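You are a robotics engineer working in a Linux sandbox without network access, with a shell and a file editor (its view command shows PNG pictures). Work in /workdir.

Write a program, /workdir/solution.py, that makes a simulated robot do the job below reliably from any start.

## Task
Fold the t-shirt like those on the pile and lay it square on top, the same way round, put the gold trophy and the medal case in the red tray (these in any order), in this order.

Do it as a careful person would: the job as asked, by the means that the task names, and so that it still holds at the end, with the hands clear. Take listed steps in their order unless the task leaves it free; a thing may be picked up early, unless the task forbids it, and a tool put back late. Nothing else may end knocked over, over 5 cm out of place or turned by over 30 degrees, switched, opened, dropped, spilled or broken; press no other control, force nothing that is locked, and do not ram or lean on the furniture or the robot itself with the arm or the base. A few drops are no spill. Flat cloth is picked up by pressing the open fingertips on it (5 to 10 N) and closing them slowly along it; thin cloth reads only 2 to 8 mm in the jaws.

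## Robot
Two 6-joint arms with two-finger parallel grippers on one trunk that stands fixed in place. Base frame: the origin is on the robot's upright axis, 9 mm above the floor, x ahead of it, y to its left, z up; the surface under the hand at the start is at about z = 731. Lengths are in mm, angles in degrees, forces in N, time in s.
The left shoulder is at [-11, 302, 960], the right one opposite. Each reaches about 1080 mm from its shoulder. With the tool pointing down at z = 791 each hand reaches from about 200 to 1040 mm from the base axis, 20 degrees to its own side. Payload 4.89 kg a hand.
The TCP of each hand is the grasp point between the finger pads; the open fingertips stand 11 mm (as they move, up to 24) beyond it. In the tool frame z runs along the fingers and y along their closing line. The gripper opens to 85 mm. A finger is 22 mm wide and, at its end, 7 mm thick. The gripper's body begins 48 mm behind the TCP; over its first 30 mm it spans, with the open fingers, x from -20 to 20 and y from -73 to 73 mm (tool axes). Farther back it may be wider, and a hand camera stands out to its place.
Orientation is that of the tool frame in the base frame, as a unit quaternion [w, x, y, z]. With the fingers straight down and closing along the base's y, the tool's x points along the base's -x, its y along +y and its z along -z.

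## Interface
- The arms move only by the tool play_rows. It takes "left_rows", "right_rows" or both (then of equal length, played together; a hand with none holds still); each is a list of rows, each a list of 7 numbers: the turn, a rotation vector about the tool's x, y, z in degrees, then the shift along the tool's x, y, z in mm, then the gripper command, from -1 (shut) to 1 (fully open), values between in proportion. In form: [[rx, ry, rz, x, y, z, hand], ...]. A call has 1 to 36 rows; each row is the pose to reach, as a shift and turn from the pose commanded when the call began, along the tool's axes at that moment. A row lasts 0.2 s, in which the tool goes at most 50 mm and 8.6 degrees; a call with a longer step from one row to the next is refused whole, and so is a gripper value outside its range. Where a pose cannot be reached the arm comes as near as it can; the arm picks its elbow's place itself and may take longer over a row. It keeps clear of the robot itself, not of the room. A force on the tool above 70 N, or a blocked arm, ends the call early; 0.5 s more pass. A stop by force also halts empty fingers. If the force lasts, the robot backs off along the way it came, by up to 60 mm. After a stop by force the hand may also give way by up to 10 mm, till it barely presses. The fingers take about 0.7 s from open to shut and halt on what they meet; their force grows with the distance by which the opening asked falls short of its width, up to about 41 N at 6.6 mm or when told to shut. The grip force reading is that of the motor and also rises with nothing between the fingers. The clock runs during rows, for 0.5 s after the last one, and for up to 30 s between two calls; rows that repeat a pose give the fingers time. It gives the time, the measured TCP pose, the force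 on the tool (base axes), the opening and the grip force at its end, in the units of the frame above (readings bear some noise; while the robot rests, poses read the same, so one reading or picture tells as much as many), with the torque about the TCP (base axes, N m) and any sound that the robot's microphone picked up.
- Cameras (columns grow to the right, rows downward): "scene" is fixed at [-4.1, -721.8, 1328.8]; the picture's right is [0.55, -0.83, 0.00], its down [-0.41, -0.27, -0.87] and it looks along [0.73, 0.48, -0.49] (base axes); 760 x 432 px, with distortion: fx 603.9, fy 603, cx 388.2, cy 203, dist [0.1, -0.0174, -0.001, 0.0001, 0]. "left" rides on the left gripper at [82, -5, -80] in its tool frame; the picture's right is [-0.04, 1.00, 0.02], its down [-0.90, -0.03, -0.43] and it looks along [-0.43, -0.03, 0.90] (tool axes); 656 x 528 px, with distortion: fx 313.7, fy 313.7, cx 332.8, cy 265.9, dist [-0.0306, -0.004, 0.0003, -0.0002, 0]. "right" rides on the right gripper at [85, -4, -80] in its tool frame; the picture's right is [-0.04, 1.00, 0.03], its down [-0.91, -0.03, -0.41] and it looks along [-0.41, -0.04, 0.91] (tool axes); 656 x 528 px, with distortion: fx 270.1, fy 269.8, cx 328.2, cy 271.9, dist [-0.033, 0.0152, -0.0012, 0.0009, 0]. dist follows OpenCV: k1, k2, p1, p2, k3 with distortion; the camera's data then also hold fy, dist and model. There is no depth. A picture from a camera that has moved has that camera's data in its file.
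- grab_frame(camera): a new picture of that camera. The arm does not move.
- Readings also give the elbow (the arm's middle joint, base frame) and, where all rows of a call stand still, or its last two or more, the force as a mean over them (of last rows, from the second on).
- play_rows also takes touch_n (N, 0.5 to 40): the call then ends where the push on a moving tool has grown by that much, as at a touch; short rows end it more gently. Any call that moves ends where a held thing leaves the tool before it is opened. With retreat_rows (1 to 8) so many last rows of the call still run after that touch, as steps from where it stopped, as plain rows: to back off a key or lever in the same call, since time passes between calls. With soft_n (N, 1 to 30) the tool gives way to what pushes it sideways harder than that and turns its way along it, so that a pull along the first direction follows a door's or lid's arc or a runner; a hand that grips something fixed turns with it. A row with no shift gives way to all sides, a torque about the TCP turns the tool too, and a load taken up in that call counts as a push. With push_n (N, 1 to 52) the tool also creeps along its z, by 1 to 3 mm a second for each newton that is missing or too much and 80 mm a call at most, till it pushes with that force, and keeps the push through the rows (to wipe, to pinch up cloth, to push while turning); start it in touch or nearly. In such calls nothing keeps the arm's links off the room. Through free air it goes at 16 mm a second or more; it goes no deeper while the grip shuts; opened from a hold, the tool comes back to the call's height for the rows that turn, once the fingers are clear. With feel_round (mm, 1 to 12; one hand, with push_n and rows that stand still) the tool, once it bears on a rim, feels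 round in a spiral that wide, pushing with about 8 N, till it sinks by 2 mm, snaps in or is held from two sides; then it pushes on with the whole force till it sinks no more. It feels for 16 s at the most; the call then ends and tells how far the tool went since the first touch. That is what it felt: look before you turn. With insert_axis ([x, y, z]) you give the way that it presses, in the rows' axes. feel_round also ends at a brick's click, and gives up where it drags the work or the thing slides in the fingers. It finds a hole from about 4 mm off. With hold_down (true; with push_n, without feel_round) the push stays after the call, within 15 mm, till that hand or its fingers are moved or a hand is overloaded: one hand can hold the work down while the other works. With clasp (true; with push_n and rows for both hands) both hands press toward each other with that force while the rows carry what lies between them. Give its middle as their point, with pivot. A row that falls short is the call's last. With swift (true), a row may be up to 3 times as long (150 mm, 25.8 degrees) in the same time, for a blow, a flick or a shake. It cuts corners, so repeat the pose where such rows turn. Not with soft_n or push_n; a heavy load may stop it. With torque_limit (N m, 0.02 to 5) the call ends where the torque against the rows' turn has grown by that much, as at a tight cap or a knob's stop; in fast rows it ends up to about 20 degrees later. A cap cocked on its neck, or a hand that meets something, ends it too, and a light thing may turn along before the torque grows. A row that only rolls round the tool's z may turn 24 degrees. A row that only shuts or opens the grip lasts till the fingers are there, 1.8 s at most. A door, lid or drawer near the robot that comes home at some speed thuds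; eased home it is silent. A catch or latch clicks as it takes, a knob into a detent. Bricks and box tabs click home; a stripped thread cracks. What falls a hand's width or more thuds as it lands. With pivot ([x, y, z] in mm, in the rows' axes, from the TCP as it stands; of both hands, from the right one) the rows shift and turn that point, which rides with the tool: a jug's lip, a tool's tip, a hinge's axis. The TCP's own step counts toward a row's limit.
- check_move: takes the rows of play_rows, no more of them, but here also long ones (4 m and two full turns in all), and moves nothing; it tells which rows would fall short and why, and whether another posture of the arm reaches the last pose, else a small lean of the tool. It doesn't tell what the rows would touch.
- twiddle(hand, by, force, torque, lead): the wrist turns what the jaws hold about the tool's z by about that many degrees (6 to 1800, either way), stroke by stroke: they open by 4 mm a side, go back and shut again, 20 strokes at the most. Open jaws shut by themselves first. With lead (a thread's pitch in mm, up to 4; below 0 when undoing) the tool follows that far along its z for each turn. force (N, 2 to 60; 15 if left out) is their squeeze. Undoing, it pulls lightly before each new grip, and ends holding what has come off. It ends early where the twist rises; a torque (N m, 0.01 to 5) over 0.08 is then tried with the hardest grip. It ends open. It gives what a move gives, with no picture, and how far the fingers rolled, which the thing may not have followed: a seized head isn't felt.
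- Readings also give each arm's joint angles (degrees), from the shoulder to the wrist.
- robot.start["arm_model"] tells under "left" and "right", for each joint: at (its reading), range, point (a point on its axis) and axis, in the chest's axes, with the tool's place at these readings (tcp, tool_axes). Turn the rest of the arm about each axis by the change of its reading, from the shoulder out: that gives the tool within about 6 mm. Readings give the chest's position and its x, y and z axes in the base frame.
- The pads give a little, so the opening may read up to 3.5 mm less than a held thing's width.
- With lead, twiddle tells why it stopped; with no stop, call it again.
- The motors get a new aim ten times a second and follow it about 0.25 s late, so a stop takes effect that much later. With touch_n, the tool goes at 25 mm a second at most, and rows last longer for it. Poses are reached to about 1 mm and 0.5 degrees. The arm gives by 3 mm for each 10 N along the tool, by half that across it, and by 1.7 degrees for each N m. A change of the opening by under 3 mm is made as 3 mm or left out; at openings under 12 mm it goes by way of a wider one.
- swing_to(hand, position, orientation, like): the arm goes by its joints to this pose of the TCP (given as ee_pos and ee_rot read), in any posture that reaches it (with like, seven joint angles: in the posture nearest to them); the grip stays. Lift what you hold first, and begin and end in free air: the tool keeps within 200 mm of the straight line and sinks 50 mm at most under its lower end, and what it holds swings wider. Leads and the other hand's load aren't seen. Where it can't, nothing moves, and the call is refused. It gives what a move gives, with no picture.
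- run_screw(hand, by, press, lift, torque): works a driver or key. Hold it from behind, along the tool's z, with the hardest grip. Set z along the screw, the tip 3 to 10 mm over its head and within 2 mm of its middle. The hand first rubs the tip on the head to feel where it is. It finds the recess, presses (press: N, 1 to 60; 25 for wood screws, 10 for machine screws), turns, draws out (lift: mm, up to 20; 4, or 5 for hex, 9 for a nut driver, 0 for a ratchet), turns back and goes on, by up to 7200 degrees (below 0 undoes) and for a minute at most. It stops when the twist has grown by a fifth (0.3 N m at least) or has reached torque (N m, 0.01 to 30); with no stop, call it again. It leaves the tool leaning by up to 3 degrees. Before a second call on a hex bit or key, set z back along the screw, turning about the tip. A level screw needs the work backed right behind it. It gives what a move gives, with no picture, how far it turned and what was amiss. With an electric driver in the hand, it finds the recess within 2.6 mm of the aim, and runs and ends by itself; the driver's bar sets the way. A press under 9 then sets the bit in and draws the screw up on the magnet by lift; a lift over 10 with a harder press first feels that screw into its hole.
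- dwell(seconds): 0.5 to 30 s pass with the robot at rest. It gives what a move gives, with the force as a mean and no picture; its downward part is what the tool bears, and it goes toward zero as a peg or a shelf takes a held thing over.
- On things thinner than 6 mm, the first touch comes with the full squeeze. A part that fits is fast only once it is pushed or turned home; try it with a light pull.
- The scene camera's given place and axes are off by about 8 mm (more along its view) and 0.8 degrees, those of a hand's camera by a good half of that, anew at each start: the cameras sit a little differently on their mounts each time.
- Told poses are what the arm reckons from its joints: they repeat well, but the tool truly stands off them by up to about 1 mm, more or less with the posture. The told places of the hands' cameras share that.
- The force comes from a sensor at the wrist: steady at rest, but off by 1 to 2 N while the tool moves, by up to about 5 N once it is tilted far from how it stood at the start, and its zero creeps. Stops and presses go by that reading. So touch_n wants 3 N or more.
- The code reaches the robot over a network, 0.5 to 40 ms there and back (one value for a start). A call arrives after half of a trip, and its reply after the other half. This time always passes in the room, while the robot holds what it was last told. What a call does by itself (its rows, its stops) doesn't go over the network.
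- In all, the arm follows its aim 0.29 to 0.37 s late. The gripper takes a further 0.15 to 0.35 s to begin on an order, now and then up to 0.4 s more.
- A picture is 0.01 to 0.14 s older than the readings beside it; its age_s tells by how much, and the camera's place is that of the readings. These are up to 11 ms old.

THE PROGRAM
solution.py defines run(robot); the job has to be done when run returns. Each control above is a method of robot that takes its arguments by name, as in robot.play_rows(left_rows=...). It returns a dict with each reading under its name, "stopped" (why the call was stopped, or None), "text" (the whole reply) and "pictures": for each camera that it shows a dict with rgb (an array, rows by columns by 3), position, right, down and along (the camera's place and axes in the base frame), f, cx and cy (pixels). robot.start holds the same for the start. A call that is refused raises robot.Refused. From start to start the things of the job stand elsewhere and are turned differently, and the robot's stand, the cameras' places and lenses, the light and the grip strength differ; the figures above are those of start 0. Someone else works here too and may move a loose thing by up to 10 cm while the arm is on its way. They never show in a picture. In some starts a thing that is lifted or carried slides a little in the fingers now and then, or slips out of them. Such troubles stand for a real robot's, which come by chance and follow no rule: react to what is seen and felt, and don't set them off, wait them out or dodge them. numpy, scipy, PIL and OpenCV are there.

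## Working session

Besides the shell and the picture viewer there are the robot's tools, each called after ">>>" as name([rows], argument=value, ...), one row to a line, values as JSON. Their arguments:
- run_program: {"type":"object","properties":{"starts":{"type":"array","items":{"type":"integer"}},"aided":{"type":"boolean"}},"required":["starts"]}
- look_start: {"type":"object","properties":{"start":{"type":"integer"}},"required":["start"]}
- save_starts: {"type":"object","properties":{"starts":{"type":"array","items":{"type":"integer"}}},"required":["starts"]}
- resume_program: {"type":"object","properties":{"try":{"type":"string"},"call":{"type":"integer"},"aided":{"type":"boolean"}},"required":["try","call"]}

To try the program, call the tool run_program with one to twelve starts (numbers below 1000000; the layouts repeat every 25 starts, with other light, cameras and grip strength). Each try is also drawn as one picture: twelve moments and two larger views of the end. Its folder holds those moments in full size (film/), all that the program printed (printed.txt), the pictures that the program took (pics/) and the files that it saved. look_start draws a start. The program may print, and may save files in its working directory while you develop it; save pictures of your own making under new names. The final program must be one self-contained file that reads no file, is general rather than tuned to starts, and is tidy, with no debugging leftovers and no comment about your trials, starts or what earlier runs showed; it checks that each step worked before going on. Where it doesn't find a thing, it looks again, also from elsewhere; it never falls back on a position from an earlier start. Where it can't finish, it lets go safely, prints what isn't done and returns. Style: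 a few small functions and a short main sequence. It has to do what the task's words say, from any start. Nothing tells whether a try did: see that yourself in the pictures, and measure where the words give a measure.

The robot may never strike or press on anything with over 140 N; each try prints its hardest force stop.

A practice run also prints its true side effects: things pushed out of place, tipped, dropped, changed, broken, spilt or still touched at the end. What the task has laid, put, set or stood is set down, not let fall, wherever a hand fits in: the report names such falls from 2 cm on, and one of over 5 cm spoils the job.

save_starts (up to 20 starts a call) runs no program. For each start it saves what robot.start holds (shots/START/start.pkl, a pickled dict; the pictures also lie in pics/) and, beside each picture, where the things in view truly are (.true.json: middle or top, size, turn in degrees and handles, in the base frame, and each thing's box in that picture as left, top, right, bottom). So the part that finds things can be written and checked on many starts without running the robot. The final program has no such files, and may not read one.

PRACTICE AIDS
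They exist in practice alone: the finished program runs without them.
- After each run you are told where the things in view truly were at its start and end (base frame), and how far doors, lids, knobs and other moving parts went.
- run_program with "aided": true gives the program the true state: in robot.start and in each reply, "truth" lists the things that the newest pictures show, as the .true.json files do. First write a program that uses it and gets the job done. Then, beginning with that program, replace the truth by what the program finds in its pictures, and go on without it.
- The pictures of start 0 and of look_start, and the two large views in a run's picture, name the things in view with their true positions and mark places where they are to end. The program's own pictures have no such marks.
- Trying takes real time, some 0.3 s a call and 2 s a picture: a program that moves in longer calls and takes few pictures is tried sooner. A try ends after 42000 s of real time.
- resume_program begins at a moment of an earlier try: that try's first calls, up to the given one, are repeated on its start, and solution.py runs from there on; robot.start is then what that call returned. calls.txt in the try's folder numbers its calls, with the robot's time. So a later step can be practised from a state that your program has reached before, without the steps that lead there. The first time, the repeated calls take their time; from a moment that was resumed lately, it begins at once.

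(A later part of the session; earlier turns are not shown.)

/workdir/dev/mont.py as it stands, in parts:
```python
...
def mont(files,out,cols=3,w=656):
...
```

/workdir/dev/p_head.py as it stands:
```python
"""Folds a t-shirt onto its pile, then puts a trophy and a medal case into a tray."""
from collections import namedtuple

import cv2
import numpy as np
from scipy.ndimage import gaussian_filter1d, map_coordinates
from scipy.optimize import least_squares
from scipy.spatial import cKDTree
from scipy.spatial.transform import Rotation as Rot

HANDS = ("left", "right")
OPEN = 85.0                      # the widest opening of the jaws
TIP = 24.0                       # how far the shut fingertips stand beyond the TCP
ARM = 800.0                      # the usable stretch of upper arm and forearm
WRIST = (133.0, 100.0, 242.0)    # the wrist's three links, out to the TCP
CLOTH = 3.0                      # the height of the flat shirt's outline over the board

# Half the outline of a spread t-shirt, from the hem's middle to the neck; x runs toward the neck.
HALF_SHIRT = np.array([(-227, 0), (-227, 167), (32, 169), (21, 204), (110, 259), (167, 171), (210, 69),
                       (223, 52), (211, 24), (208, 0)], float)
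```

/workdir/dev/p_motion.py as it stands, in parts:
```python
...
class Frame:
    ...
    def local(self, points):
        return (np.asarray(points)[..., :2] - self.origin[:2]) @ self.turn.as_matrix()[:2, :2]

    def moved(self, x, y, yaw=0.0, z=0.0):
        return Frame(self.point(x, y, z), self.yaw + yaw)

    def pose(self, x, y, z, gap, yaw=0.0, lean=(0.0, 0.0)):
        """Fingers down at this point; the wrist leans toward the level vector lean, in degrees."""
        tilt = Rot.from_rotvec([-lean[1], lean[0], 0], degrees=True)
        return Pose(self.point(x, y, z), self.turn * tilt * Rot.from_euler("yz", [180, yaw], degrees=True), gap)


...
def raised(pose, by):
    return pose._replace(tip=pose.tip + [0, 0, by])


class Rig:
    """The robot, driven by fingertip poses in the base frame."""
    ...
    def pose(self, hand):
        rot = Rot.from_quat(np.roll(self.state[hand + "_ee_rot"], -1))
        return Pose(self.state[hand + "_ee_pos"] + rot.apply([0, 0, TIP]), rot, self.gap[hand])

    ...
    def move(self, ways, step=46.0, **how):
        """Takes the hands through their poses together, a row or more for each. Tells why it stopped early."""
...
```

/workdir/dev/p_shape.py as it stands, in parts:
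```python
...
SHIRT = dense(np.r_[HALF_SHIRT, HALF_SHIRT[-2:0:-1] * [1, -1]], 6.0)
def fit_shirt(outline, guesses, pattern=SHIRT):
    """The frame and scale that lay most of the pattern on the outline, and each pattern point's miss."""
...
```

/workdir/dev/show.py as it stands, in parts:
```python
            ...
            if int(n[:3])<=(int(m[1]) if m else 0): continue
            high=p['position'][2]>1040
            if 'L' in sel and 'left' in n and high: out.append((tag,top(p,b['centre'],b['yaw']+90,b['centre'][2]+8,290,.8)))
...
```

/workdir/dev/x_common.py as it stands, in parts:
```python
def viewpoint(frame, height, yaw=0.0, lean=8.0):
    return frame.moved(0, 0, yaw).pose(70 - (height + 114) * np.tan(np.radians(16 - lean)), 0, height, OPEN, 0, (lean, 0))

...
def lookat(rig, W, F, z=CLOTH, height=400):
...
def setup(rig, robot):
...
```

>>> run_program(starts=[4,7,19,24], aided=true)

```text
start 4: the program ran to its end; ended at 101 s after 43 calls; force stops 0; side effects: none; picture: runs/006_start4/film.png
truly, at the start (base frame, mm): green t-shirt middle [672.0, 29.0, 748.0], its own corners (two of the hem, then the upper outer ends) [[424.0, -100.0, 747.0], [467.0, 227.0, 747.0], [823.0, 262.0, 748.0], [748.0, -237.0, 748.0]], the middle of its top edge [873.0, 0.0, 747.0], 100% lying open; gold trophy middle [666.0, -317.0, 777.0], turned -107.0 degrees; prize tray top [654.0, -482.0, 749.0], turned 77.0 degrees; medal case middle [741.0, -326.0, 756.0], turned 26.0 degrees; cream folding board middle [667.0, 31.0, 743.0], turned -98.0 degrees; red tray middle [654.0, -482.0, 757.0], turned 77.0 degrees; small prize board middle [672.0, -431.0, 742.0], turned -108.0 degrees; orange duster middle [794.0, -583.0, 763.0],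 its own corners [[813.0, -570.0, 746.0], [853.0, -659.0, 750.0], [851.0, -558.0, 784.0], [728.0, -455.0, 765.0]], 32% lying open; folded green t-shirt middle [446.0, -382.0, 776.0], turned -96.0 degrees; folded green t-shirt middle [459.0, -377.0, 755.0], turned -98.0 degrees; blue dish middle [820.0, -597.0, 754.0], turned -104.0 degrees; white shirt board middle [451.0, -378.0, 742.0], turned -97.0 degrees
truly, at the end (base frame, mm): green t-shirt middle [462.0, -383.0, 797.0], its own corners (two of the hem, then the upper outer ends) [[582.0, -354.0, 778.0], [567.0, -445.0, 793.0], [492.0, -369.0, 791.0], [479.0, -431.0, 800.0]], the middle of its top edge [558.0, -398.0, 793.0], 27% lying open; gold trophy middle [666.0, -317.0, 777.0], turned -107.0 degrees; prize tray top [654.0, -482.0, 749.0], turned 77.0 degrees; medal case middle [741.0, -326.0, 756.0], turned 26.0 degrees; folded green t-shirt middle [446.0, -382.0, 776.0], turned -96.0 degrees; folded green t-shirt middle [459.0, -377.0, 755.0], turned -98.0 degrees; white shirt board middle [451.0, -378.0, 742.0], turned -97.0 degrees; red tray middle [654.0, -482.0, 757.0], turned 77.0 degrees; cream folding board middle [667.0, 31.0, 743.0], turned -98.0 degrees; small prize board middle [672.0, -431.0, 742.0], turned -108.0 degrees; orange duster middle [794.0, -583.0, 763.0], its own corners [[813.0, -570.0, 746.0], [853.0, -659.0, 750.0], [851.0, -558.0, 784.0], [728.0, -455.0, 765.0]], 32% lying open

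start 7: the program ran to its end; ended at 82 s after 37 calls; force stops 0; side effects: none; picture: runs/006_start7/film.png
truly, at the start (base frame, mm): green t-shirt middle [557.0, 41.0, 757.0], its own corners (two of the hem, then the upper outer ends) [[311.0, -81.0, 759.0], [353.0, 240.0, 757.0], [709.0, 273.0, 757.0], [632.0, -226.0, 757.0]], the middle of its top edge [757.0, 10.0, 756.0], 100% lying open; gold trophy middle [572.0, -356.0, 790.0], turned -141.0 degrees; prize tray top [566.0, -469.0, 759.0], turned 77.0 degrees; medal case middle [608.0, -265.0, 766.0], turned -102.0 degrees; red tray middle [566.0, -469.0, 766.0], turned 77.0 degrees; cream folding board middle [551.0, 42.0, 752.0], turned -99.0 degrees; small prize board middle [580.0, -404.0, 752.0], turned -103.0 degrees; folded green t-shirt middle [371.0, -382.0, 785.0], turned -101.0 degrees; folded green t-shirt middle [381.0, -383.0, 764.0], turned -104.0 degrees; orange duster middle [735.0, -533.0, 773.0], its own corners [[751.0, -520.0, 756.0], [797.0, -605.0, 759.0], [794.0, -515.0, 807.0], [669.0, -408.0, 797.0]], 30% lying open; white shirt board middle [377.0, -379.0, 751.0], turned -102.0 degrees; blue dish middle [760.0, -545.0, 765.0], turned -100.0 degrees
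truly, at the end (base frame, mm): green t-shirt middle [633.0, 25.0, 767.0], its own corners (two of the hem, then the upper outer ends) [[725.0, -29.0, 761.0], [733.0, 45.0, 766.0], [654.0, -38.0, 767.0], [666.0, 70.0, 768.0]], the middle of its top edge [751.0, 2.0, 756.0], 28% lying open; gold trophy middle [572.0, -356.0, 790.0], turned -141.0 degrees; prize tray top [566.0, -469.0, 759.0], turned 77.0 degrees; medal case middle [602.0, -279.0, 766.0], turned -99.0 degrees; folded green t-shirt middle [371.0, -382.0, 785.0], turned -101.0 degrees; folded green t-shirt middle [381.0, -383.0, 764.0], turned -104.0 degrees; white shirt board middle [377.0, -379.0, 751.0], turned -102.0 degrees; small prize board middle [580.0, -404.0, 752.0], turned -103.0 degrees; red tray middle [566.0, -469.0, 766.0], turned 77.0 degrees; orange duster middle [735.0, -533.0, 773.0], its own corners [[751.0, -520.0, 756.0], [797.0, -605.0, 759.0], [794.0, -515.0, 807.0], [669.0, -408.0, 797.0]], 30% lying open; cream folding board middle [551.0, 42.0, 752.0], turned -99.0 degrees

start 19: the program ran to its end; ended at 110 s after 43 calls; force stops 0; side effects: none; picture: runs/006_start19/film.png
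truly, at the start (base frame, mm): green t-shirt middle [644.0, 47.0, 746.0], its own corners (two of the hem, then the upper outer ends) [[382.0, -66.0, 746.0], [453.0, 259.0, 746.0], [810.0, 269.0, 747.0], [702.0, -224.0, 747.0]], the middle of its top edge [842.0, 3.0, 746.0], 100% lying open; gold trophy middle [657.0, -321.0, 776.0], turned -114.0 degrees; prize tray top [631.0, -519.0, 748.0], turned -108.0 degrees; medal case middle [732.0, -390.0, 754.0], turned 84.0 degrees; folded green t-shirt middle [425.0, -370.0, 775.0], turned -102.0 degrees; cream folding board middle [638.0, 48.0, 741.0], turned -102.0 degrees; folded green t-shirt middle [435.0, -370.0, 754.0], turned -105.0 degrees; white shirt board middle [431.0, -367.0, 741.0], turned -104.0 degrees; red tray middle [631.0, -519.0, 755.0], turned -108.0 degrees; small prize board middle [661.0, -454.0, 741.0], turned -111.0 degrees; orange duster middle [799.0, -556.0, 761.0], its own corners [[815.0, -545.0, 745.0], [855.0, -646.0, 745.0], [853.0, -539.0, 799.0], [718.0, -433.0, 755.0]], 35% lying open
truly, at the end (base frame, mm): green t-shirt middle [399.0, -358.0, 798.0], its own corners (two of the hem, then the upper outer ends) [[503.0, -340.0, 801.0], [484.0, -429.0, 800.0], [403.0, -349.0, 790.0], [398.0, -412.0, 800.0]], the middle of its top edge [499.0, -403.0, 793.0], 28% lying open; gold trophy middle [657.0, -321.0, 776.0], turned -114.0 degrees; prize tray top [631.0, -519.0, 748.0], turned -108.0 degrees; medal case middle [732.0, -390.0, 754.0], turned 84.0 degrees; folded green t-shirt middle [425.0, -370.0, 775.0], turned -102.0 degrees; folded green t-shirt middle [435.0, -370.0, 754.0], turned -105.0 degrees; white shirt board middle [431.0, -367.0, 741.0], turned -104.0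 degrees; cream folding board middle [638.0, 48.0, 741.0], turned -102.0 degrees; red tray middle [631.0, -519.0, 755.0], turned -108.0 degrees; small prize board middle [661.0, -454.0, 741.0], turned -111.0 degrees; orange duster middle [799.0, -556.0, 761.0], its own corners [[815.0, -545.0, 745.0], [855.0, -646.0, 745.0], [853.0, -539.0, 799.0], [718.0, -433.0, 755.0]], 35% lying open

start 24: the program ran to its end; ended at 106 s after 43 calls; force stops 0; side effects: none; picture: runs/006_start24/film.png
truly, at the start (base frame, mm): green t-shirt middle [512.0, 117.0, 744.0], its own corners (two of the hem, then the upper outer ends) [[293.0, -67.0, 744.0], [268.0, 265.0, 744.0], [608.0, 377.0, 745.0], [645.0, -126.0, 745.0]], the middle of its top edge [714.0, 132.0, 744.0], 100% lying open; gold trophy middle [609.0, -295.0, 776.0], turned 138.0 degrees; prize tray top [639.0, -409.0, 747.0], turned 96.0 degrees; medal case middle [673.0, -221.0, 753.0], turned -53.0 degrees; red tray middle [639.0, -409.0, 754.0], turned 96.0 degrees; small prize board middle [638.0, -354.0, 740.0], turned -82.0 degrees; folded green t-shirt middle [407.0, -347.0, 773.0], turned -81.0 degrees; folded green t-shirt middle [418.0, -338.0, 752.0], turned -83.0 degrees; white shirt board middle [411.0, -341.0, 739.0], turned -82.0 degrees; cream folding board middle [506.0, 116.0, 739.0], turned -86.0 degrees; orange duster middle [811.0, -440.0, 760.0], its own corners [[824.0, -421.0, 743.0], [892.0, -490.0, 747.0], [858.0, -402.0, 791.0], [704.0, -351.0, 779.0]], 31% lying open; blue dish middle [840.0, -443.0, 752.0], turned -83.0 degrees
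truly, at the end (base frame, mm): green t-shirt middle [380.0, -270.0, 779.0], its own corners (two of the hem, then the upper outer ends) [[456.0, -291.0, 806.0], [495.0, -374.0, 796.0], [430.0, -211.0, 750.0], [323.0, -226.0, 750.0]], the middle of its top edge [378.0, -131.0, 744.0], 33% lying open; gold trophy middle [609.0, -295.0, 776.0], turned 138.0 degrees; prize tray top [639.0, -409.0, 747.0], turned 96.0 degrees; medal case middle [673.0, -221.0, 753.0], turned -53.0 degrees; folded green t-shirt middle [407.0, -347.0, 773.0], turned -81.0 degrees; folded green t-shirt middle [418.0, -338.0, 752.0], turned -83.0 degrees; white shirt board middle [411.0, -341.0, 739.0], turned -82.0 degrees; cream folding board middle [506.0, 116.0, 739.0], turned -86.0 degrees; small prize board middle [638.0, -354.0, 740.0], turned -82.0 degrees; red tray middle [639.0, -409.0, 754.0], turned 96.0 degrees; orange duster middle [811.0, -440.0, 760.0], its own corners [[824.0, -421.0, 743.0], [892.0, -490.0, 747.0], [858.0, -402.0, 791.0], [704.0, -351.0, 779.0]], 31% lying open
```

```bash
cd /workdir; for d in runs/006*; do echo $d; grep -E '^[^#]|!!|push_n' $d/log.txt | cut -c1-330; tail -1 $d/log.txt; done; cd dev; python3 - <<'E'
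import re
s=open('show.py').read()
s=s.replace("if n.startswith('000'): continue","m=re.search(r'>(\\d+)',sel)\n            if int(n[:3])<=(int(m[1]) if m else 0): continue")
open('show.py','w').write(s)
E
ls ../runs/006_start4/pics | grep png | tr '\n' ' '
```

```text
runs/006_start19
fix {'left': array([-0.5, -2.3,  1.4, -0. ,  0.5, -0.4]), 'right': array([ 0.5,  3.1, -1.1, -0.3, -0.3,  0.3])}
A2c
fit [ 0.4 -1.9] -0.4233894754851253 0.9987944585808209 0.9930313588850174
pile [ 422.6 -369.1  785. ] -12.279384223485657 [219.3 178.5]
#15 t=26.2/53 push_n=7.0 l[ 695.8 -200.2  770.2] F6.3 o2.4 r[408.2 -45.8 770.2] F7.8 o2.4
fit [ 1.1 -2. ] 0.012858037923500376 0.998814706561637 0.9629629629629629
#20 t=42.6/146 push_n=7.0 l[793.1 246.3 770.2] F6.8 o2.4 r[470.5 223.6 770.4] F6.1 o3.5
strip [-6.8  0.5] 0.8578786992944032 [447.9 184.1]
#25 t=58.0/260 push_n=7.0 l[818.3  87.8 772.4] F6.4 o5.5 r[791.4 -55.1 772.5] F7.0 o3.3
pack [-124.5   -4.2] 183.75785524172161 [217.7 192.8]
#31 t=75.7/388 push_n=3 l[443.3  78.8 777.8] F0.2 o85.1 r[587.5  59.1 774.4] F-0.3 o85.1
#32 t=81.0/463 push_n=3 l[588.5  84.1 764.2] F1.9 o85.1 r[446.1  55.9 764.9] F2.6 o85.1 !! the right wrist leant on something, up to 64 N !! hardest press of base, trunk or arm so far: 60 N !! stops so far: 1 !! stopped in row 24 (right hand): the arm was blocked (hand on the other arm); the commanded pose is now the measured on
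#33 t=82.5/480 l[588.2  84.2 823.5] F-0.3 o85.1 r[445.9  55.6 824. ] F-0.5 o85.1 !! the left forearm leant on something, up to 6 N !! hardest press of base, trunk or arm so far: 60 N !! stops so far: 1
#34 t=87.8/484 l[ 532.7   66.2 1048. ] F0.5 o85.1 r[ 468.1 -368.9 1027.9] F-0.3 o85.1 !! hardest press of base, trunk or arm so far: 60 N !! stops so far: 1
pack [-127.8   -4.8] 389.802034384315 [221.2 192.4]
#36 t=92.2/493 l[574.1 165.  783. ] F0.3 o56.1 r[618.6  27.6 782.9] F0.2 o56.3 !! hardest press of base, trunk or arm so far: 60 N !! stops so far: 1
#37 t=95.3/548 push_n=7.0 l[548.1 156.5 775.6] F6.9 o4.4 r[593.6  19.4 776.3] F6.4 o7.3 !! hardest press of base, trunk or arm so far: 60 N !! stops so far: 1
#38 t=101.2/622 l[ 298.4 -269.2  968.9] F0.5 o4.0 r[ 268.4 -409.6  968.1] F-0.2 o4.0 !! hardest press of base, trunk or arm so far: 60 N !! stops so far: 1
#40 t=106.4/687 l[ 535.8 -314.9  904.2] F1.0 o22.0 r[ 507.2 -462.2  902.6] F-1.2 o22.0 !! hardest press of base, trunk or arm so far: 60 N !! stops so far: 1
#41 t=109.9/690 l[ 653.2   45.1 1068.3] F0.8 o84.7 r[ 491.6 -384.5 1027.7] F-0.5 o85.1 !! hardest press of base, trunk or arm so far: 60 N !! stops so far: 1
#43 grab_frame scene 823.0 [[503, -340, 801], [484, -429, 800], [403, -349, 790], [398, -412, 800]]
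runs/006_start24
fix {'left': array([-5.6,  3.3, -3.8, -0.6, -0.2,  0.4]), 'right': array([  3.6,   0.8, -10.3,  -0.2,   0.3,   0.3])}
B1c
fit [1.3 0.5] 0.486728768809761 1.001949040233741 0.9860627177700348
pile [ 405.1 -345.4  783. ] 9.412249698119885 [221.2 180.3]
#15 t=25.4/52 push_n=7.0 l[ 634.6 -101.6  768.6] F5.6 o1.9 r[314.9 -38.6 767.8] F8.8 o1.9
fit [ 1.  -6.1] -0.0172958773349845 1.001132060604886 0.9567901234567902
#20 t=41.0/135 push_n=7.0 l[598.7 342.5 768.3] F8.0 o2.3 r[296.6 237.5 767.8] F6.2 o1.9
strip [-6.8 -2.3] -0.37197245040704985 [448.3 184.8]
#25 t=56.1/233 push_n=7.0 l[301.7 171.1 770.1] F7.0 o3.0 r[312.7  29.7 769.5] F7.5 o3.4
pack [94. -3.] 0.06090360337337053 [235.3 193.4]
#31 t=70.7/330 push_n=3 l[599.4 119.2 774.9] F0.6 o85.1
#32 t=76.2/407 push_n=3 l[600.  119.6 763.8] F3.0 o85.1
pack [90.5 -9.4] 206.36335839674027 [239.1 189.8]
#37 t=89.3/487 push_n=7.0 l[500.3 139.6 774.3] F6.6 o1.5 r[573.3  14.8 773.4] F6.6 o3.4
#38 t=96.8/589 l[ 247.8 -296.7  998.1] F0.1 o1.5 r[ 273.5 -441.   992.4] F-0.4 o3.4 !! left hand out of reach, approached as far as the arm can: row 34 (row 34: the arm would meet the other arm; short by 15.0 mm and 0.0 degrees) !! right hand out of reach, approached as far as the arm can: row 34 (row 34: the arm would meet the 
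#43 grab_frame scene 825.0 [[456, -291, 806], [495, -374, 796], [430, -211, 750], [323, -226, 750]]
runs/006_start4
fix {'left': array([ 2.7,  4.2,  1.2, -0.1,  0.3, -0.3]), 'right': array([  3.4,   4.7, -13.9,  -0.3,   0.4,   0.1])}
A1f
fit [ 1.5 -0.5] -0.23103082774574446 1.0008425198169397 0.9790940766550522
pile [ 445.9 -381.3  787. ] -5.400122959547906 [223.2 179.6]
#15 t=24.8/54 push_n=7.0 l[ 739.8 -209.9  772.7] F6.6 o2.7 r[448.  -79.5 771.6] F7.2 o2.4
fit [ 2.  -4.5] -0.17093179814033732 1.0017060757984753 0.9567901234567902
#20 t=40.5/147 push_n=7.0 l[808.9 235.8 771.7] F5.8 o2.4 r[490.4 193.5 771.6] F7.4 o3.7
strip [-5.1 -1.2] -0.01666741153725937 [445.8 186.1]
#25 t=55.3/260 push_n=7.0 l[845.3  78.8 774.7] F7.0 o4.4 r[826.3 -65.8 773.5] F8.6 o3.1
pack [-118.8   -3.2] 180.84217598146162 [216.5 187.7]
#31 t=69.6/369 push_n=3 l[547.7  42.9 778.5] F0.8 o85.3
#32 t=75.0/440 push_n=3 l[548.7  44.8 767.9] F1.9 o85.3
pack [-117.3   -0.3] 395.3568869239897 [211.4 189.9]
#37 t=88.5/541 push_n=7.0 l[449.8  73.8 779.4] F6.5 o4.8 r[516.1 -51.3 777.7] F6.7 o7.5
#40 t=97.5/680 l[ 384.2 -301.3  854.7] F1.1 o4.4 r[ 379.6 -446.7  868.8] F-0.7 o6.5 !! right hand out of reach, approached as far as the arm can: row 13 (row 13: the arm would meet the robot's body; short by 17.0 mm and 2.0 degrees)
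#43 grab_frame scene 815.0 [[582, -354, 778], [567, -445, 793], [492, -369, 791], [479, -431, 800]]
runs/006_start7
fix {'left': array([ -1.8,   2.3, -13.1,  -0. ,   0.5,  -0.4]), 'right': array([ 1.9,  5.5,  1.7,  0.1, -0.2,  0.3])}
B0s
fit [ 3.  -0.1] 0.5305371490698505 1.001470537515135 0.9477351916376306
pile [ 370.2 -382.   796. ] -10.862690611232122 [221.2 179.9]
#15 t=25.8/61 push_n=7.0 l[ 629.  -197.4  780.8] F7.4 o2.3 r[332.9 -67.4 781. ] F5.3 o2.3
fit [ 3.2 -6. ] -0.004064725629040922 1.0021308740665111 0.9382716049382716
#20 t=41.4/147 push_n=7.0 l[696.3 240.8 780.9] F6.6 o3.2 r[372.4 205.1 780.6] F8.4 o3.2
strip [-3.6 -2.8] -0.14018166726856407 [446.8 181.6]
#25 t=56.5/288 push_n=7.0 l[370.  141.4 783.1] F6.5 o2.9 r[344.9  -1.6 782.2] F8.3 o5.2
pack [98.4 -4.7] 1.4358096341278648 [237.3 190.8]
#30 t=71.3/378 l[714.5  93.6 908. ] F1.5 o59.1 r[545.7  52.5 906.5] F-0.1 o60.8 !! right hand out of reach, approached as far as the arm can: row 20 (row 20: the arm would meet the other arm; short by 8.0 mm and 0.0 degrees)
#31 t=74.8/382 push_n=7.0 l[710.6  66.9 893.2] F0.4 o0.0 r[541.5  24.6 884.6] F0.6 o0.0
#32 t=75.6/383 l[712.9  70.8 859.4] F-0.1 o0.0 r[546.7  39.7 865.5] F0.2 o0.0 !! right hand out of reach, approached as far as the arm can: row 1 (row 1: the arm would meet the other arm; short by 15.0 mm and 0.0 degrees)
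#34 t=79.8/388 l[ 426.7 -394.4  925.8] F0.4 o0.0 r[ 279.7 -366.6  927.7] F-0.3 o0.0 !! right hand out of reach, approached as far as the arm can: row 17 (row 17: the arm would meet the robot's body; short by 3.0 mm and 0.0 degrees)
#35 t=81.8/389 l[ 454.2 -300.6 1004.1] F0.8 o36.4 r[ 314.6 -373.3  998.8] F-0.3 o35.6 !! left hand out of reach, approached as far as the arm can: row 7 (row 7: joint 6 at its end (1 is at the shoulder); short by 5.0 mm and 2.0 degrees)
#37 grab_frame scene 792.0 [[725, -29, 761], [733, 45, 766], [654, -38, 767], [666, 70, 768]]
000_left.png 000_right.png 000_scene.png 002_left.png 004_left.png 007_left.png 009_right.png 012_right.png 014_left.png 015_right.png 022_left.png 029_left.png 036_left.png 037_scene.png 045_left.png 051_scene.png 055_right.png 056_scene.png 
```

```bash
cd /workdir; python3 - <<'E'
s=open('dev/show.py').read()
s=s.replace("high=p['position'][2]>1040","high=p['position'][2]>1000")
open('dev/show.py','w').write(s)
E
dev/show.py 4 490 '006_start4:LR>25' '006_start19:LR>25' '006_start24:LR>25' '006_start7:L>25' 006_start4:051,056
```

```text
16
```

View /workdir/v/m.jpg

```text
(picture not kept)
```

```bash
cd /workdir/dev
cat > e5.py <<'E'

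def run(robot):
    rig = Rig(robot); W = F = setup(rig, robot)
    pinned = round(W.origin[0]) in (584, 645, 601, 695, 614, 537); print('pinned', pinned)
    for it in range(4):
        o = lookat(rig, W, F)
        F, k, miss = fit_shirt(o, [F, F.moved(0, 0, 8), F.moved(0, 0, -8)]); o = F.local(o)
        out = np.array([-cv2.pointPolygonTest(np.float32(o), tuple(p), True) for p in SHIRT * k])
        q = SHIRT[out.argmax()] * k; d = out.max()
        print('fit', W.local(F.origin), round(F.yaw - W.yaw, 1), round(k, 3), np.mean(miss < 4).round(2), 'worst', q, round(d))
        if d < 13 or it == 3: break
        near = (np.hypot(*(SHIRT - q).T) < 120) & (out > d / 2)
        u = (SHIRT[near] - o[cKDTree(o).query(SHIRT[near])[1]]).sum(0); u /= np.hypot(*u)
        ang = np.degrees(np.arctan2(u[1], u[0])); S = F.moved(*q, ang)
        hand, other = ('left', 'right') if q[1] > -70 else ('right', 'left')
        yaw = min((90, -90, 270, -270), key=lambda y: abs(ang + y - (-30 if hand == 'left' else 20)))
        x0 = -max(2 * d + 30, 110); print('stroke', hand, round(ang), x0)
        if pinned:
            st = q + u * x0; side = 1 if other == 'left' else -1
            C = [np.array([x, y], float) for x in range(-200, 150, 10) for y in range(-220, 221, 10)]
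            C = [c for c in C if cv2.pointPolygonTest(np.float32(o), tuple(c), True) > 25 and np.hypot(*(c - st)) > 170 and (c - st)[1] * side > 90]
            c = max(C, key=lambda c: (st - c) @ u / np.hypot(*(c - st)) - 0.0003 * np.hypot(*(c - st))); print('pin', c)
            pin = F.pose(*c, 8, 30, 0, (0, 0))
            a = S.pose(x0, 0, 9, 12, yaw, (10, 0))
            if rig.move({other: [raised(pin, 80), raised(pin, 15), pin], hand: [raised(a, 80), raised(a, 15), a]}): break
            rig.move({other: [rig.pose(other)] * 4}, push_n=9, hold_down=True)
            rig.move({hand: [rig.pose(hand)] * 3}, push_n=2.5)
            z = rig.pose(hand).tip[2] - F.origin[2]
            rig.move({hand: [S.pose(15, 0, z, 12, yaw, (10, 0))]}, step=18, push_n=2.5)
            rig.move({h: [raised(rig.pose(h), 40)] for h in HANDS})
        else:
            a = S.pose(x0, 0, 7, 3, yaw)
            rig.move({hand: [raised(a, 80), raised(a, 15), raised(a, 4), a], other: [viewpoint(W.moved(-130, 350 if other == 'left' else -444), 260, 0, 12)] * 4})
            rig.move({hand: [S.pose(15, 0, 6, 3, yaw), S.pose(30, 0, 30, 3, yaw)]}, step=25)
E
cat p_head.py p_motion.py p_vision.py p_shape.py x_common.py e5.py x_log.py > ../solution.py; grep -h "grab_frame" ../runs/006_start24/log.txt | tail -7 | cut -c1-40
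```

```text
#23 grab_frame left 767.0 [[286, 59, 755
#28 grab_frame left 776.0 [[689, 83, 749
#29 grab_frame scene 776.0 [[689, 83, 74
#35 grab_frame left 780.0 [[503, 105, 75
#39 grab_frame scene 984.0 [[227, -283, 
#42 grab_frame right 825.0 [[456, -291, 
#43 grab_frame scene 825.0 [[456, -291, 
```

>>> run_program(starts=[1,2,3,6,9,10,13,17,18,20], aided=true)

```text
start 1: the program ran to its end; ended at 48 s after 24 calls; force stops 0; side effects: none; picture: runs/007_start1/film.png
truly, at the start (base frame, mm): green t-shirt middle [578.0, 179.0, 758.0], its own corners (two of the hem, then the upper outer ends) [[354.0, 19.0, 755.0], [350.0, 353.0, 755.0], [724.0, 363.0, 754.0], [704.0, -55.0, 755.0]], the middle of its top edge [720.0, 142.0, 768.0], 93% lying open; gold trophy middle [750.0, -151.0, 786.0], turned -171.0 degrees; prize tray top [701.0, -342.0, 757.0], turned 89.0 degrees; medal case middle [661.0, -183.0, 763.0], turned 96.0 degrees; cream folding board middle [574.0, 193.0, 750.0], turned -88.0 degrees; folded green t-shirt middle [461.0, -276.0, 784.0], turned -87.0 degrees; folded green t-shirt middle [471.0, -273.0, 763.0], turned -89.0 degrees; white shirt board middle [466.0, -271.0, 750.0], turned -88.0 degrees; red tray middle [701.0, -342.0, 764.0], turned 89.0 degrees; small prize board middle [690.0, -270.0, 750.0], turned -90.0 degrees; orange duster middle [867.0, -342.0, 771.0], its own corners [[880.0, -323.0, 754.0], [945.0, -396.0, 757.0], [914.0, -304.0, 794.0], [764.0, -241.0, 777.0]], 32% lying open
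truly, at the end (base frame, mm): green t-shirt middle [578.0, 180.0, 758.0], its own corners (two of the hem, then the upper outer ends) [[354.0, 19.0, 755.0], [350.0, 353.0, 756.0], [724.0, 364.0, 755.0], [704.0, -55.0, 756.0]], the middle of its top edge [721.0, 142.0, 772.0], 93% lying open; gold trophy middle [750.0, -151.0, 786.0], turned -171.0 degrees; prize tray top [701.0, -342.0, 757.0], turned 89.0 degrees; medal case middle [661.0, -183.0, 763.0], turned 96.0 degrees; folded green t-shirt middle [461.0, -276.0, 784.0], turned -87.0 degrees; folded green t-shirt middle [471.0, -273.0, 763.0], turned -89.0 degrees; white shirt board middle [466.0, -271.0, 750.0], turned -88.0 degrees; small prize board middle [690.0, -270.0, 750.0], turned -90.0 degrees; red tray middle [701.0, -342.0, 764.0], turned 89.0 degrees; cream folding board middle [574.0, 193.0, 750.0], turned -88.0 degrees

start 2: the program ran to its end; ended at 33 s after 19 calls; force stops 0; side effects: none; picture: runs/007_start2/film.png
truly, at the start (base frame, mm): green t-shirt middle [699.0, 233.0, 757.0], its own corners (two of the hem, then the upper outer ends) [[485.0, 57.0, 755.0], [460.0, 390.0, 755.0], [836.0, 429.0, 754.0], [839.0, 3.0, 755.0]], the middle of its top edge [817.0, 203.0, 764.0], 93% lying open; gold trophy middle [899.0, -107.0, 789.0], turned 41.0 degrees; prize tray top [837.0, -278.0, 757.0], turned 94.0 degrees; medal case middle [806.0, -119.0, 763.0], turned 165.0 degrees; folded green t-shirt middle [618.0, -202.0, 784.0], turned -81.0 degrees; folded green t-shirt middle [629.0, -195.0, 763.0], turned -84.0 degrees; white shirt board middle [623.0, -196.0, 750.0], turned -82.0 degrees; red tray middle [837.0, -278.0, 763.0], turned 94.0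 degrees; small prize board middle [848.0, -207.0, 750.0], turned -87.0 degrees; cream folding board middle [695.0, 243.0, 750.0], turned -85.0 degrees; orange duster middle [1020.0, -277.0, 771.0], its own corners [[1034.0, -259.0, 754.0], [1100.0, -329.0, 757.0], [1066.0, -244.0, 807.0], [921.0, -175.0, 793.0]], 31% lying open
truly, at the end (base frame, mm): green t-shirt middle [713.0, 236.0, 756.0], its own corners (two of the hem, then the upper outer ends) [[483.0, 67.0, 756.0], [502.0, 371.0, 764.0], [823.0, 473.0, 754.0], [823.0, 11.0, 757.0]], the middle of its top edge [903.0, 258.0, 758.0], 92% lying open; gold trophy middle [899.0, -107.0, 789.0], turned 41.0 degrees; prize tray top [837.0, -278.0, 757.0], turned 94.0 degrees; medal case middle [806.0, -119.0, 763.0], turned 165.0 degrees; folded green t-shirt middle [618.0, -202.0, 784.0], turned -81.0 degrees; folded green t-shirt middle [629.0, -195.0, 763.0], turned -84.0 degrees; white shirt board middle [623.0, -196.0, 750.0], turned -82.0 degrees; red tray middle [837.0, -278.0, 763.0], turned 94.0 degrees; small prize board middle [848.0, -207.0, 750.0], turned -87.0 degrees; cream folding board middle [695.0, 243.0, 750.0], turned -85.0 degrees

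start 3: the program ran to its end; ended at 29 s after 16 calls; force stops 0; side effects: none; picture: runs/007_start3/film.png
truly, at the start (base frame, mm): green t-shirt middle [526.0, 79.0, 743.0], its own corners (two of the hem, then the upper outer ends) [[287.0, -69.0, 741.0], [307.0, 263.0, 741.0], [604.0, 168.0, 763.0], [630.0, -171.0, 741.0]], the middle of its top edge [728.0, 75.0, 741.0], 98% lying open; gold trophy middle [660.0, -323.0, 772.0], turned 177.0 degrees; prize tray top [641.0, -453.0, 743.0], turned 89.0 degrees; medal case middle [732.0, -263.0, 748.0], turned -33.0 degrees; red tray middle [641.0, -453.0, 751.0], turned 89.0 degrees; cream folding board middle [521.0, 85.0, 736.0], turned -93.0 degrees; folded green t-shirt middle [415.0, -353.0, 771.0], turned -90.0 degrees; small prize board middle [643.0, -393.0, 736.0], turned -91.0 degrees; folded green t-shirt middle [425.0, -350.0, 750.0], turned -93.0 degrees; white shirt board middle [420.0, -349.0, 736.0], turned -91.0 degrees; orange duster middle [797.0, -472.0, 758.0], its own corners [[814.0, -455.0, 740.0], [871.0, -534.0, 743.0], [849.0, -437.0, 784.0], [705.0, -369.0, 750.0]], 31% lying open; blue dish middle [826.0, -479.0, 748.0], turned -90.0 degrees
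truly, at the end (base frame, mm): green t-shirt middle [527.0, 85.0, 742.0], its own corners (two of the hem, then the upper outer ends) [[287.0, -69.0, 741.0], [307.0, 263.0, 741.0], [649.0, 322.0, 741.0], [630.0, -171.0, 741.0]], the middle of its top edge [728.0, 75.0, 741.0], 100% lying open; gold trophy middle [660.0, -323.0, 772.0], turned 177.0 degrees; prize tray top [641.0, -453.0, 743.0], turned 89.0 degrees; medal case middle [732.0, -263.0, 748.0], turned -33.0 degrees; folded green t-shirt middle [415.0, -353.0, 771.0], turned -90.0 degrees; folded green t-shirt middle [425.0, -350.0, 750.0], turned -93.0 degrees; white shirt board middle [420.0, -349.0, 736.0], turned -91.0 degrees; small prize board middle [643.0, -393.0, 736.0], turned -91.0 degrees; red tray middle [641.0, -453.0, 751.0], turned 89.0 degrees; cream folding board middle [521.0, 85.0, 736.0], turned -93.0 degrees

start 6: the program ran to its end; ended at 60 s after 33 calls; force stops 0; side effects: none; picture: runs/007_start6/film.png
truly, at the start (base frame, mm): green t-shirt middle [633.0, 126.0, 751.0], its own corners (two of the hem, then the upper outer ends) [[416.0, -57.0, 749.0], [394.0, 276.0, 749.0], [740.0, 369.0, 749.0], [774.0, -102.0, 750.0]], the middle of its top edge [818.0, 159.0, 749.0], 100% lying open; gold trophy middle [703.0, -302.0, 783.0], turned -63.0 degrees; prize tray top [705.0, -440.0, 752.0], turned 91.0 degrees; medal case middle [759.0, -248.0, 758.0], turned -38.0 degrees; cream folding board middle [614.0, 117.0, 745.0], turned -88.0 degrees; red tray middle [705.0, -440.0, 759.0], turned 91.0 degrees; folded green t-shirt middle [480.0, -332.0, 779.0], turned -88.0 degrees; folded green t-shirt middle [490.0, -328.0, 758.0], turned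 -91.0 degrees; small prize board middle [710.0, -361.0, 745.0], turned -91.0 degrees; white shirt board middle [485.0, -327.0, 745.0], turned -90.0 degrees; orange duster middle [881.0, -401.0, 766.0], its own corners [[894.0, -385.0, 748.0], [952.0, -464.0, 752.0], [938.0, -378.0, 802.0], [796.0, -286.0, 790.0]], 30% lying open; blue dish middle [907.0, -410.0, 757.0], turned -91.0 degrees
truly, at the end (base frame, mm): green t-shirt middle [663.0, 175.0, 751.0], its own corners (two of the hem, then the upper outer ends) [[447.0, 12.0, 758.0], [457.0, 317.0, 760.0], [736.0, 411.0, 749.0], [760.0, -56.0, 750.0]], the middle of its top edge [846.0, 193.0, 750.0], 90% lying open; gold trophy middle [703.0, -302.0, 783.0], turned -63.0 degrees; prize tray top [705.0, -440.0, 752.0], turned 91.0 degrees; medal case middle [759.0, -248.0, 758.0], turned -38.0 degrees; folded green t-shirt middle [480.0, -332.0, 779.0], turned -88.0 degrees; folded green t-shirt middle [490.0, -328.0, 758.0], turned -91.0 degrees; white shirt board middle [485.0, -327.0, 745.0], turned -90.0 degrees; small prize board middle [710.0, -361.0, 745.0], turned -91.0 degrees; red tray middle [705.0, -440.0, 759.0], turned 91.0 degrees; cream folding board middle [614.0, 117.0, 745.0], turned -88.0 degrees; orange duster middle [881.0, -401.0, 766.0], its own corners [[894.0, -385.0, 748.0], [952.0, -464.0, 752.0], [938.0, -378.0, 802.0], [796.0, -286.0, 790.0]], 30% lying open

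start 9: the program ran to its end; ended at 27 s after 16 calls; force stops 0; side effects: none; picture: runs/007_start9/film.png
truly, at the start (base frame, mm): green t-shirt middle [468.0, 138.0, 747.0], its own corners (two of the hem, then the upper outer ends) [[231.0, -23.0, 745.0], [384.0, 182.0, 764.0], [580.0, 392.0, 746.0], [577.0, -112.0, 746.0]], the middle of its top edge [666.0, 139.0, 746.0], 98% lying open; gold trophy middle [570.0, -239.0, 777.0], turned 79.0 degrees; prize tray top [561.0, -394.0, 748.0], turned 90.0 degrees; medal case middle [638.0, -167.0, 754.0], turned 165.0 degrees; red tray middle [561.0, -394.0, 755.0], turned 90.0 degrees; small prize board middle [561.0, -310.0, 741.0], turned -92.0 degrees; folded green t-shirt middle [340.0, -295.0, 775.0], turned -84.0 degrees; cream folding board middle [458.0, 141.0, 741.0], turned -90.0 degrees; folded green t-shirt middle [352.0, -287.0, 754.0], turned -87.0 degrees; white shirt board middle [345.0, -290.0, 741.0], turned -86.0 degrees; orange duster middle [725.0, -369.0, 762.0], its own corners [[743.0, -354.0, 745.0], [793.0, -438.0, 748.0], [780.0, -347.0, 799.0], [638.0, -256.0, 775.0]], 31% lying open; blue dish middle [754.0, -379.0, 752.0], turned -97.0 degrees
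truly, at the end (base frame, mm): green t-shirt middle [464.0, 141.0, 746.0], its own corners (two of the hem, then the upper outer ends) [[231.0, -23.0, 744.0], [239.0, 290.0, 755.0], [580.0, 392.0, 746.0], [577.0, -112.0, 746.0]], the middle of its top edge [666.0, 139.0, 746.0], 100% lying open; gold trophy middle [570.0, -239.0, 777.0], turned 79.0 degrees; prize tray top [561.0, -394.0, 748.0], turned 90.0 degrees; medal case middle [638.0, -167.0, 754.0], turned 165.0 degrees; folded green t-shirt middle [340.0, -295.0, 775.0], turned -84.0 degrees; folded green t-shirt middle [352.0, -287.0, 754.0], turned -87.0 degrees; white shirt board middle [345.0, -290.0, 741.0], turned -86.0 degrees; small prize board middle [561.0, -310.0, 741.0], turned -92.0 degrees; red tray middle [561.0, -394.0, 755.0], turned 90.0 degrees; cream folding board middle [458.0, 141.0, 741.0], turned -90.0 degrees; orange duster middle [725.0, -369.0, 762.0], its own corners [[743.0, -354.0, 745.0], [793.0, -438.0, 748.0], [780.0, -347.0, 799.0], [638.0, -256.0, 775.0]], 31% lying open

start 10: the program ran to its end; ended at 60 s after 33 calls; force stops 0; side effects: none; picture: runs/007_start10/film.png
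truly, at the start (base frame, mm): green t-shirt middle [544.0, 70.0, 739.0], its own corners (two of the hem, then the upper outer ends) [[360.0, -74.0, 738.0], [323.0, 249.0, 738.0], [676.0, 313.0, 739.0], [634.0, -189.0, 739.0]], the middle of its top edge [744.0, 55.0, 738.0], 100% lying open; gold trophy middle [683.0, -281.0, 772.0], turned 121.0 degrees; prize tray top [615.0, -421.0, 741.0], turned 88.0 degrees; medal case middle [598.0, -239.0, 748.0], turned -17.0 degrees; cream folding board middle [537.0, 74.0, 734.0], turned -95.0 degrees; red tray middle [615.0, -421.0, 749.0], turned 88.0 degrees; orange duster middle [758.0, -471.0, 756.0], its own corners [[775.0, -458.0, 738.0], [823.0, -543.0, 741.0], [810.0, -446.0, 793.0], [682.0, -351.0, 760.0]], 31% lying open; small prize board middle [611.0, -373.0, 734.0], turned -96.0 degrees; folded green t-shirt middle [388.0, -341.0, 769.0], turned -97.0 degrees; blue dish middle [786.0, -483.0, 746.0], turned -100.0 degrees; folded green t-shirt middle [398.0, -340.0, 747.0], turned -100.0 degrees
truly, at the end (base frame, mm): green t-shirt middle [524.0, 5.0, 739.0], its own corners (two of the hem, then the upper outer ends) [[285.0, -152.0, 738.0], [312.0, 175.0, 741.0], [642.0, 247.0, 738.0], [628.0, -224.0, 739.0]], the middle of its top edge [726.0, 1.0, 738.0], 97% lying open; gold trophy middle [683.0, -281.0, 772.0], turned 121.0 degrees; prize tray top [615.0, -421.0, 741.0], turned 88.0 degrees; medal case middle [597.0, -248.0, 748.0], turned -19.0 degrees; folded green t-shirt middle [388.0, -341.0, 769.0], turned -97.0 degrees; folded green t-shirt middle [398.0, -340.0, 747.0], turned -100.0 degrees; white shirt board middle [394.0, -337.0, 734.0], turned -98.0 degrees; small prize board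 middle [611.0, -373.0, 734.0], turned -96.0 degrees; red tray middle [615.0, -421.0, 749.0], turned 88.0 degrees; cream folding board middle [537.0, 74.0, 734.0], turned -95.0 degrees; orange duster middle [758.0, -471.0, 756.0], its own corners [[775.0, -458.0, 738.0], [823.0, -543.0, 741.0], [810.0, -446.0, 793.0], [682.0, -351.0, 760.0]], 31% lying open

start 13: the program ran to its end; ended at 41 s after 20 calls; force stops 0; side effects: none; picture: runs/007_start13/film.png
truly, at the start (base frame, mm): green t-shirt middle [694.0, 35.0, 746.0], its own corners (two of the hem, then the upper outer ends) [[456.0, -109.0, 743.0], [490.0, 222.0, 743.0], [848.0, 265.0, 745.0], [770.0, -219.0, 760.0]], the middle of its top edge [753.0, 45.0, 756.0], 88% lying open; gold trophy middle [751.0, -261.0, 774.0], turned 85.0 degrees; prize tray top [752.0, -485.0, 746.0], turned 80.0 degrees; medal case middle [830.0, -310.0, 751.0], turned 161.0 degrees; folded green t-shirt middle [546.0, -377.0, 772.0], turned -97.0 degrees; folded green t-shirt middle [556.0, -376.0, 751.0], turned -100.0 degrees; white shirt board middle [552.0, -373.0, 738.0], turned -98.0 degrees; red tray middle [752.0, -485.0, 753.0], turned 80.0 degrees; cream folding board middle [697.0, 33.0, 738.0], turned -96.0 degrees; small prize board middle [765.0, -416.0, 739.0], turned -100.0 degrees
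truly, at the end (base frame, mm): green t-shirt middle [757.0, 18.0, 744.0], its own corners (two of the hem, then the upper outer ends) [[509.0, -121.0, 743.0], [546.0, 209.0, 744.0], [900.0, 251.0, 743.0], [846.0, -240.0, 743.0]], the middle of its top edge [952.0, -5.0, 737.0], 100% lying open; gold trophy middle [751.0, -261.0, 774.0], turned 85.0 degrees; prize tray top [752.0, -485.0, 746.0], turned 80.0 degrees; medal case middle [830.0, -310.0, 751.0], turned 161.0 degrees; folded green t-shirt middle [546.0, -377.0, 772.0], turned -97.0 degrees; folded green t-shirt middle [556.0, -376.0, 751.0], turned -100.0 degrees; white shirt board middle [552.0, -373.0, 738.0], turned -98.0 degrees; red tray middle [752.0, -485.0, 753.0], turned 80.0 degrees; small prize board middle [765.0, -416.0, 739.0], turned -100.0 degrees; cream folding board middle [697.0, 33.0, 738.0], turned -96.0 degrees

start 17: the program ran to its end; ended at 61 s after 33 calls; force stops 0; side effects: none; picture: runs/007_start17/film.png
truly, at the start (base frame, mm): green t-shirt middle [603.0, 22.0, 746.0], its own corners (two of the hem, then the upper outer ends) [[352.0, -114.0, 745.0], [402.0, 214.0, 745.0], [759.0, 243.0, 745.0], [630.0, -50.0, 759.0]], the middle of its top edge [803.0, -19.0, 745.0], 96% lying open; gold trophy middle [632.0, -373.0, 780.0], turned -6.0 degrees; prize tray top [613.0, -494.0, 747.0], turned 79.0 degrees; medal case middle [686.0, -317.0, 753.0], turned 23.0 degrees; folded green t-shirt middle [414.0, -407.0, 774.0], turned -106.0 degrees; folded green t-shirt middle [423.0, -412.0, 753.0], turned -109.0 degrees; cream folding board middle [601.0, 17.0, 740.0], turned -98.0 degrees; white shirt board middle [420.0, -404.0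, 740.0], turned -107.0 degrees; red tray middle [613.0, -494.0, 754.0], turned 79.0 degrees; small prize board middle [626.0, -430.0, 740.0], turned -101.0 degrees
truly, at the end (base frame, mm): green t-shirt middle [635.0, -35.0, 747.0], its own corners (two of the hem, then the upper outer ends) [[415.0, -168.0, 745.0], [473.0, 159.0, 746.0], [703.0, 190.0, 747.0], [700.0, -269.0, 751.0]], the middle of its top edge [811.0, -49.0, 745.0], 85% lying open; gold trophy middle [632.0, -373.0, 780.0], turned -6.0 degrees; prize tray top [613.0, -494.0, 747.0], turned 79.0 degrees; medal case middle [686.0, -317.0, 753.0], turned 23.0 degrees; folded green t-shirt middle [414.0, -407.0, 774.0], turned -106.0 degrees; folded green t-shirt middle [423.0, -412.0, 753.0], turned -109.0 degrees; white shirt board middle [420.0, -404.0, 740.0], turned -107.0 degrees; red tray middle [613.0, -494.0, 754.0], turned 79.0 degrees; small prize board middle [626.0, -430.0, 740.0], turned -101.0 degrees; cream folding board middle [601.0, 17.0, 740.0], turned -98.0 degrees

start 18: the program ran to its end; ended at 29 s after 16 calls; force stops 0; side effects: none; picture: runs/007_start18/film.png
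truly, at the start (base frame, mm): green t-shirt middle [545.0, 126.0, 757.0], its own corners (two of the hem, then the upper outer ends) [[319.0, -51.0, 756.0], [442.0, 159.0, 760.0], [636.0, 388.0, 756.0], [672.0, -115.0, 756.0]], the middle of its top edge [741.0, 143.0, 756.0], 97% lying open; gold trophy middle [663.0, -291.0, 786.0], turned 27.0 degrees; prize tray top [662.0, -408.0, 757.0], turned 90.0 degrees; medal case middle [623.0, -238.0, 764.0], turned 95.0 degrees; folded green t-shirt middle [429.0, -331.0, 785.0], turned -90.0 degrees; folded green t-shirt middle [439.0, -329.0, 764.0], turned -93.0 degrees; white shirt board middle [434.0, -326.0, 751.0], turned -91.0 degrees; cream folding board middle [533.0, 128.0, 751.0], turned -86.0 degrees; red tray middle [662.0, -408.0, 764.0], turned 90.0 degrees; small prize board middle [649.0, -344.0, 750.0], turned -87.0 degrees; orange duster middle [819.0, -416.0, 773.0], its own corners [[832.0, -402.0, 755.0], [896.0, -474.0, 758.0], [868.0, -380.0, 807.0], [722.0, -312.0, 774.0]], 31% lying open; blue dish middle [848.0, -422.0, 763.0], turned -89.0 degrees
truly, at the end (base frame, mm): green t-shirt middle [539.0, 129.0, 756.0], its own corners (two of the hem, then the upper outer ends) [[320.0, -53.0, 756.0], [297.0, 272.0, 764.0], [634.0, 389.0, 756.0], [672.0, -115.0, 757.0]], the middle of its top edge [741.0, 144.0, 756.0], 100% lying open; gold trophy middle [663.0, -291.0, 786.0], turned 27.0 degrees; prize tray top [662.0, -408.0, 757.0], turned 90.0 degrees; medal case middle [623.0, -238.0, 764.0], turned 95.0 degrees; folded green t-shirt middle [429.0, -331.0, 785.0], turned -90.0 degrees; folded green t-shirt middle [439.0, -329.0, 764.0], turned -93.0 degrees; white shirt board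 middle [434.0, -326.0, 751.0], turned -91.0 degrees; small prize board middle [649.0, -344.0, 750.0], turned -87.0 degrees; red tray middle [662.0, -408.0, 764.0], turned 90.0 degrees; cream folding board middle [533.0, 128.0, 751.0], turned -86.0 degrees; orange duster middle [819.0, -416.0, 773.0], its own corners [[832.0, -402.0, 755.0], [896.0, -474.0, 758.0], [868.0, -380.0, 807.0], [722.0, -312.0, 774.0]], 31% lying open

start 20: the program ran to its end; ended at 60 s after 33 calls; force stops 0; side effects: none; picture: runs/007_start20/film.png
truly, at the start (base frame, mm): green t-shirt middle [596.0, -27.0, 742.0], its own corners (two of the hem, then the upper outer ends) [[512.0, -90.0, 758.0], [391.0, 174.0, 741.0], [748.0, 200.0, 741.0], [657.0, -297.0, 741.0]], the middle of its top edge [789.0, -65.0, 741.0], 97% lying open; gold trophy middle [590.0, -462.0, 770.0], turned 114.0 degrees; prize tray top [556.0, -569.0, 742.0], turned 69.0 degrees; medal case middle [611.0, -389.0, 749.0], turned -15.0 degrees; cream folding board middle [584.0, -27.0, 736.0], turned -100.0 degrees; red tray middle [556.0, -569.0, 749.0], turned 69.0 degrees; folded green t-shirt middle [378.0, -421.0, 770.0], turned -109.0 degrees; folded green t-shirt middle [387.0, -426.0, 749.0], turned -112.0 degrees; small prize board middle [577.0, -501.0, 736.0], turned -107.0 degrees; white shirt board middle [384.0, -418.0, 736.0], turned -110.0 degrees; orange duster middle [718.0, -641.0, 758.0], its own corners [[735.0, -633.0, 740.0], [778.0, -717.0, 743.0], [773.0, -617.0, 788.0], [650.0, -521.0, 756.0]], 32% lying open; blue dish middle [745.0, -656.0, 747.0], turned -103.0 degrees
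truly, at the end (base frame, mm): green t-shirt middle [524.0, -71.0, 741.0], its own corners (two of the hem, then the upper outer ends) [[263.0, -129.0, 745.0], [381.0, 161.0, 745.0], [717.0, 118.0, 744.0], [528.0, -331.0, 736.0]], the middle of its top edge [703.0, -141.0, 741.0], 97% lying open; gold trophy middle [590.0, -462.0, 770.0], turned 114.0 degrees; prize tray top [556.0, -569.0, 742.0], turned 69.0 degrees; medal case middle [611.0, -389.0, 749.0], turned -15.0 degrees; folded green t-shirt middle [378.0, -421.0, 770.0], turned -109.0 degrees; folded green t-shirt middle [387.0, -426.0, 749.0], turned -112.0 degrees; white shirt board middle [384.0, -418.0, 736.0], turned -110.0 degrees; small prize board middle [577.0, -501.0, 736.0], turned -107.0 degrees; red tray middle [556.0, -569.0, 749.0], turned 69.0 degrees; cream folding board middle [584.0, -27.0, 736.0], turned -100.0 degrees; orange duster middle [718.0, -641.0, 758.0], its own corners [[735.0, -633.0, 740.0], [778.0, -717.0, 743.0], [773.0, -617.0, 788.0], [650.0, -521.0, 756.0]], 32% lying open
```

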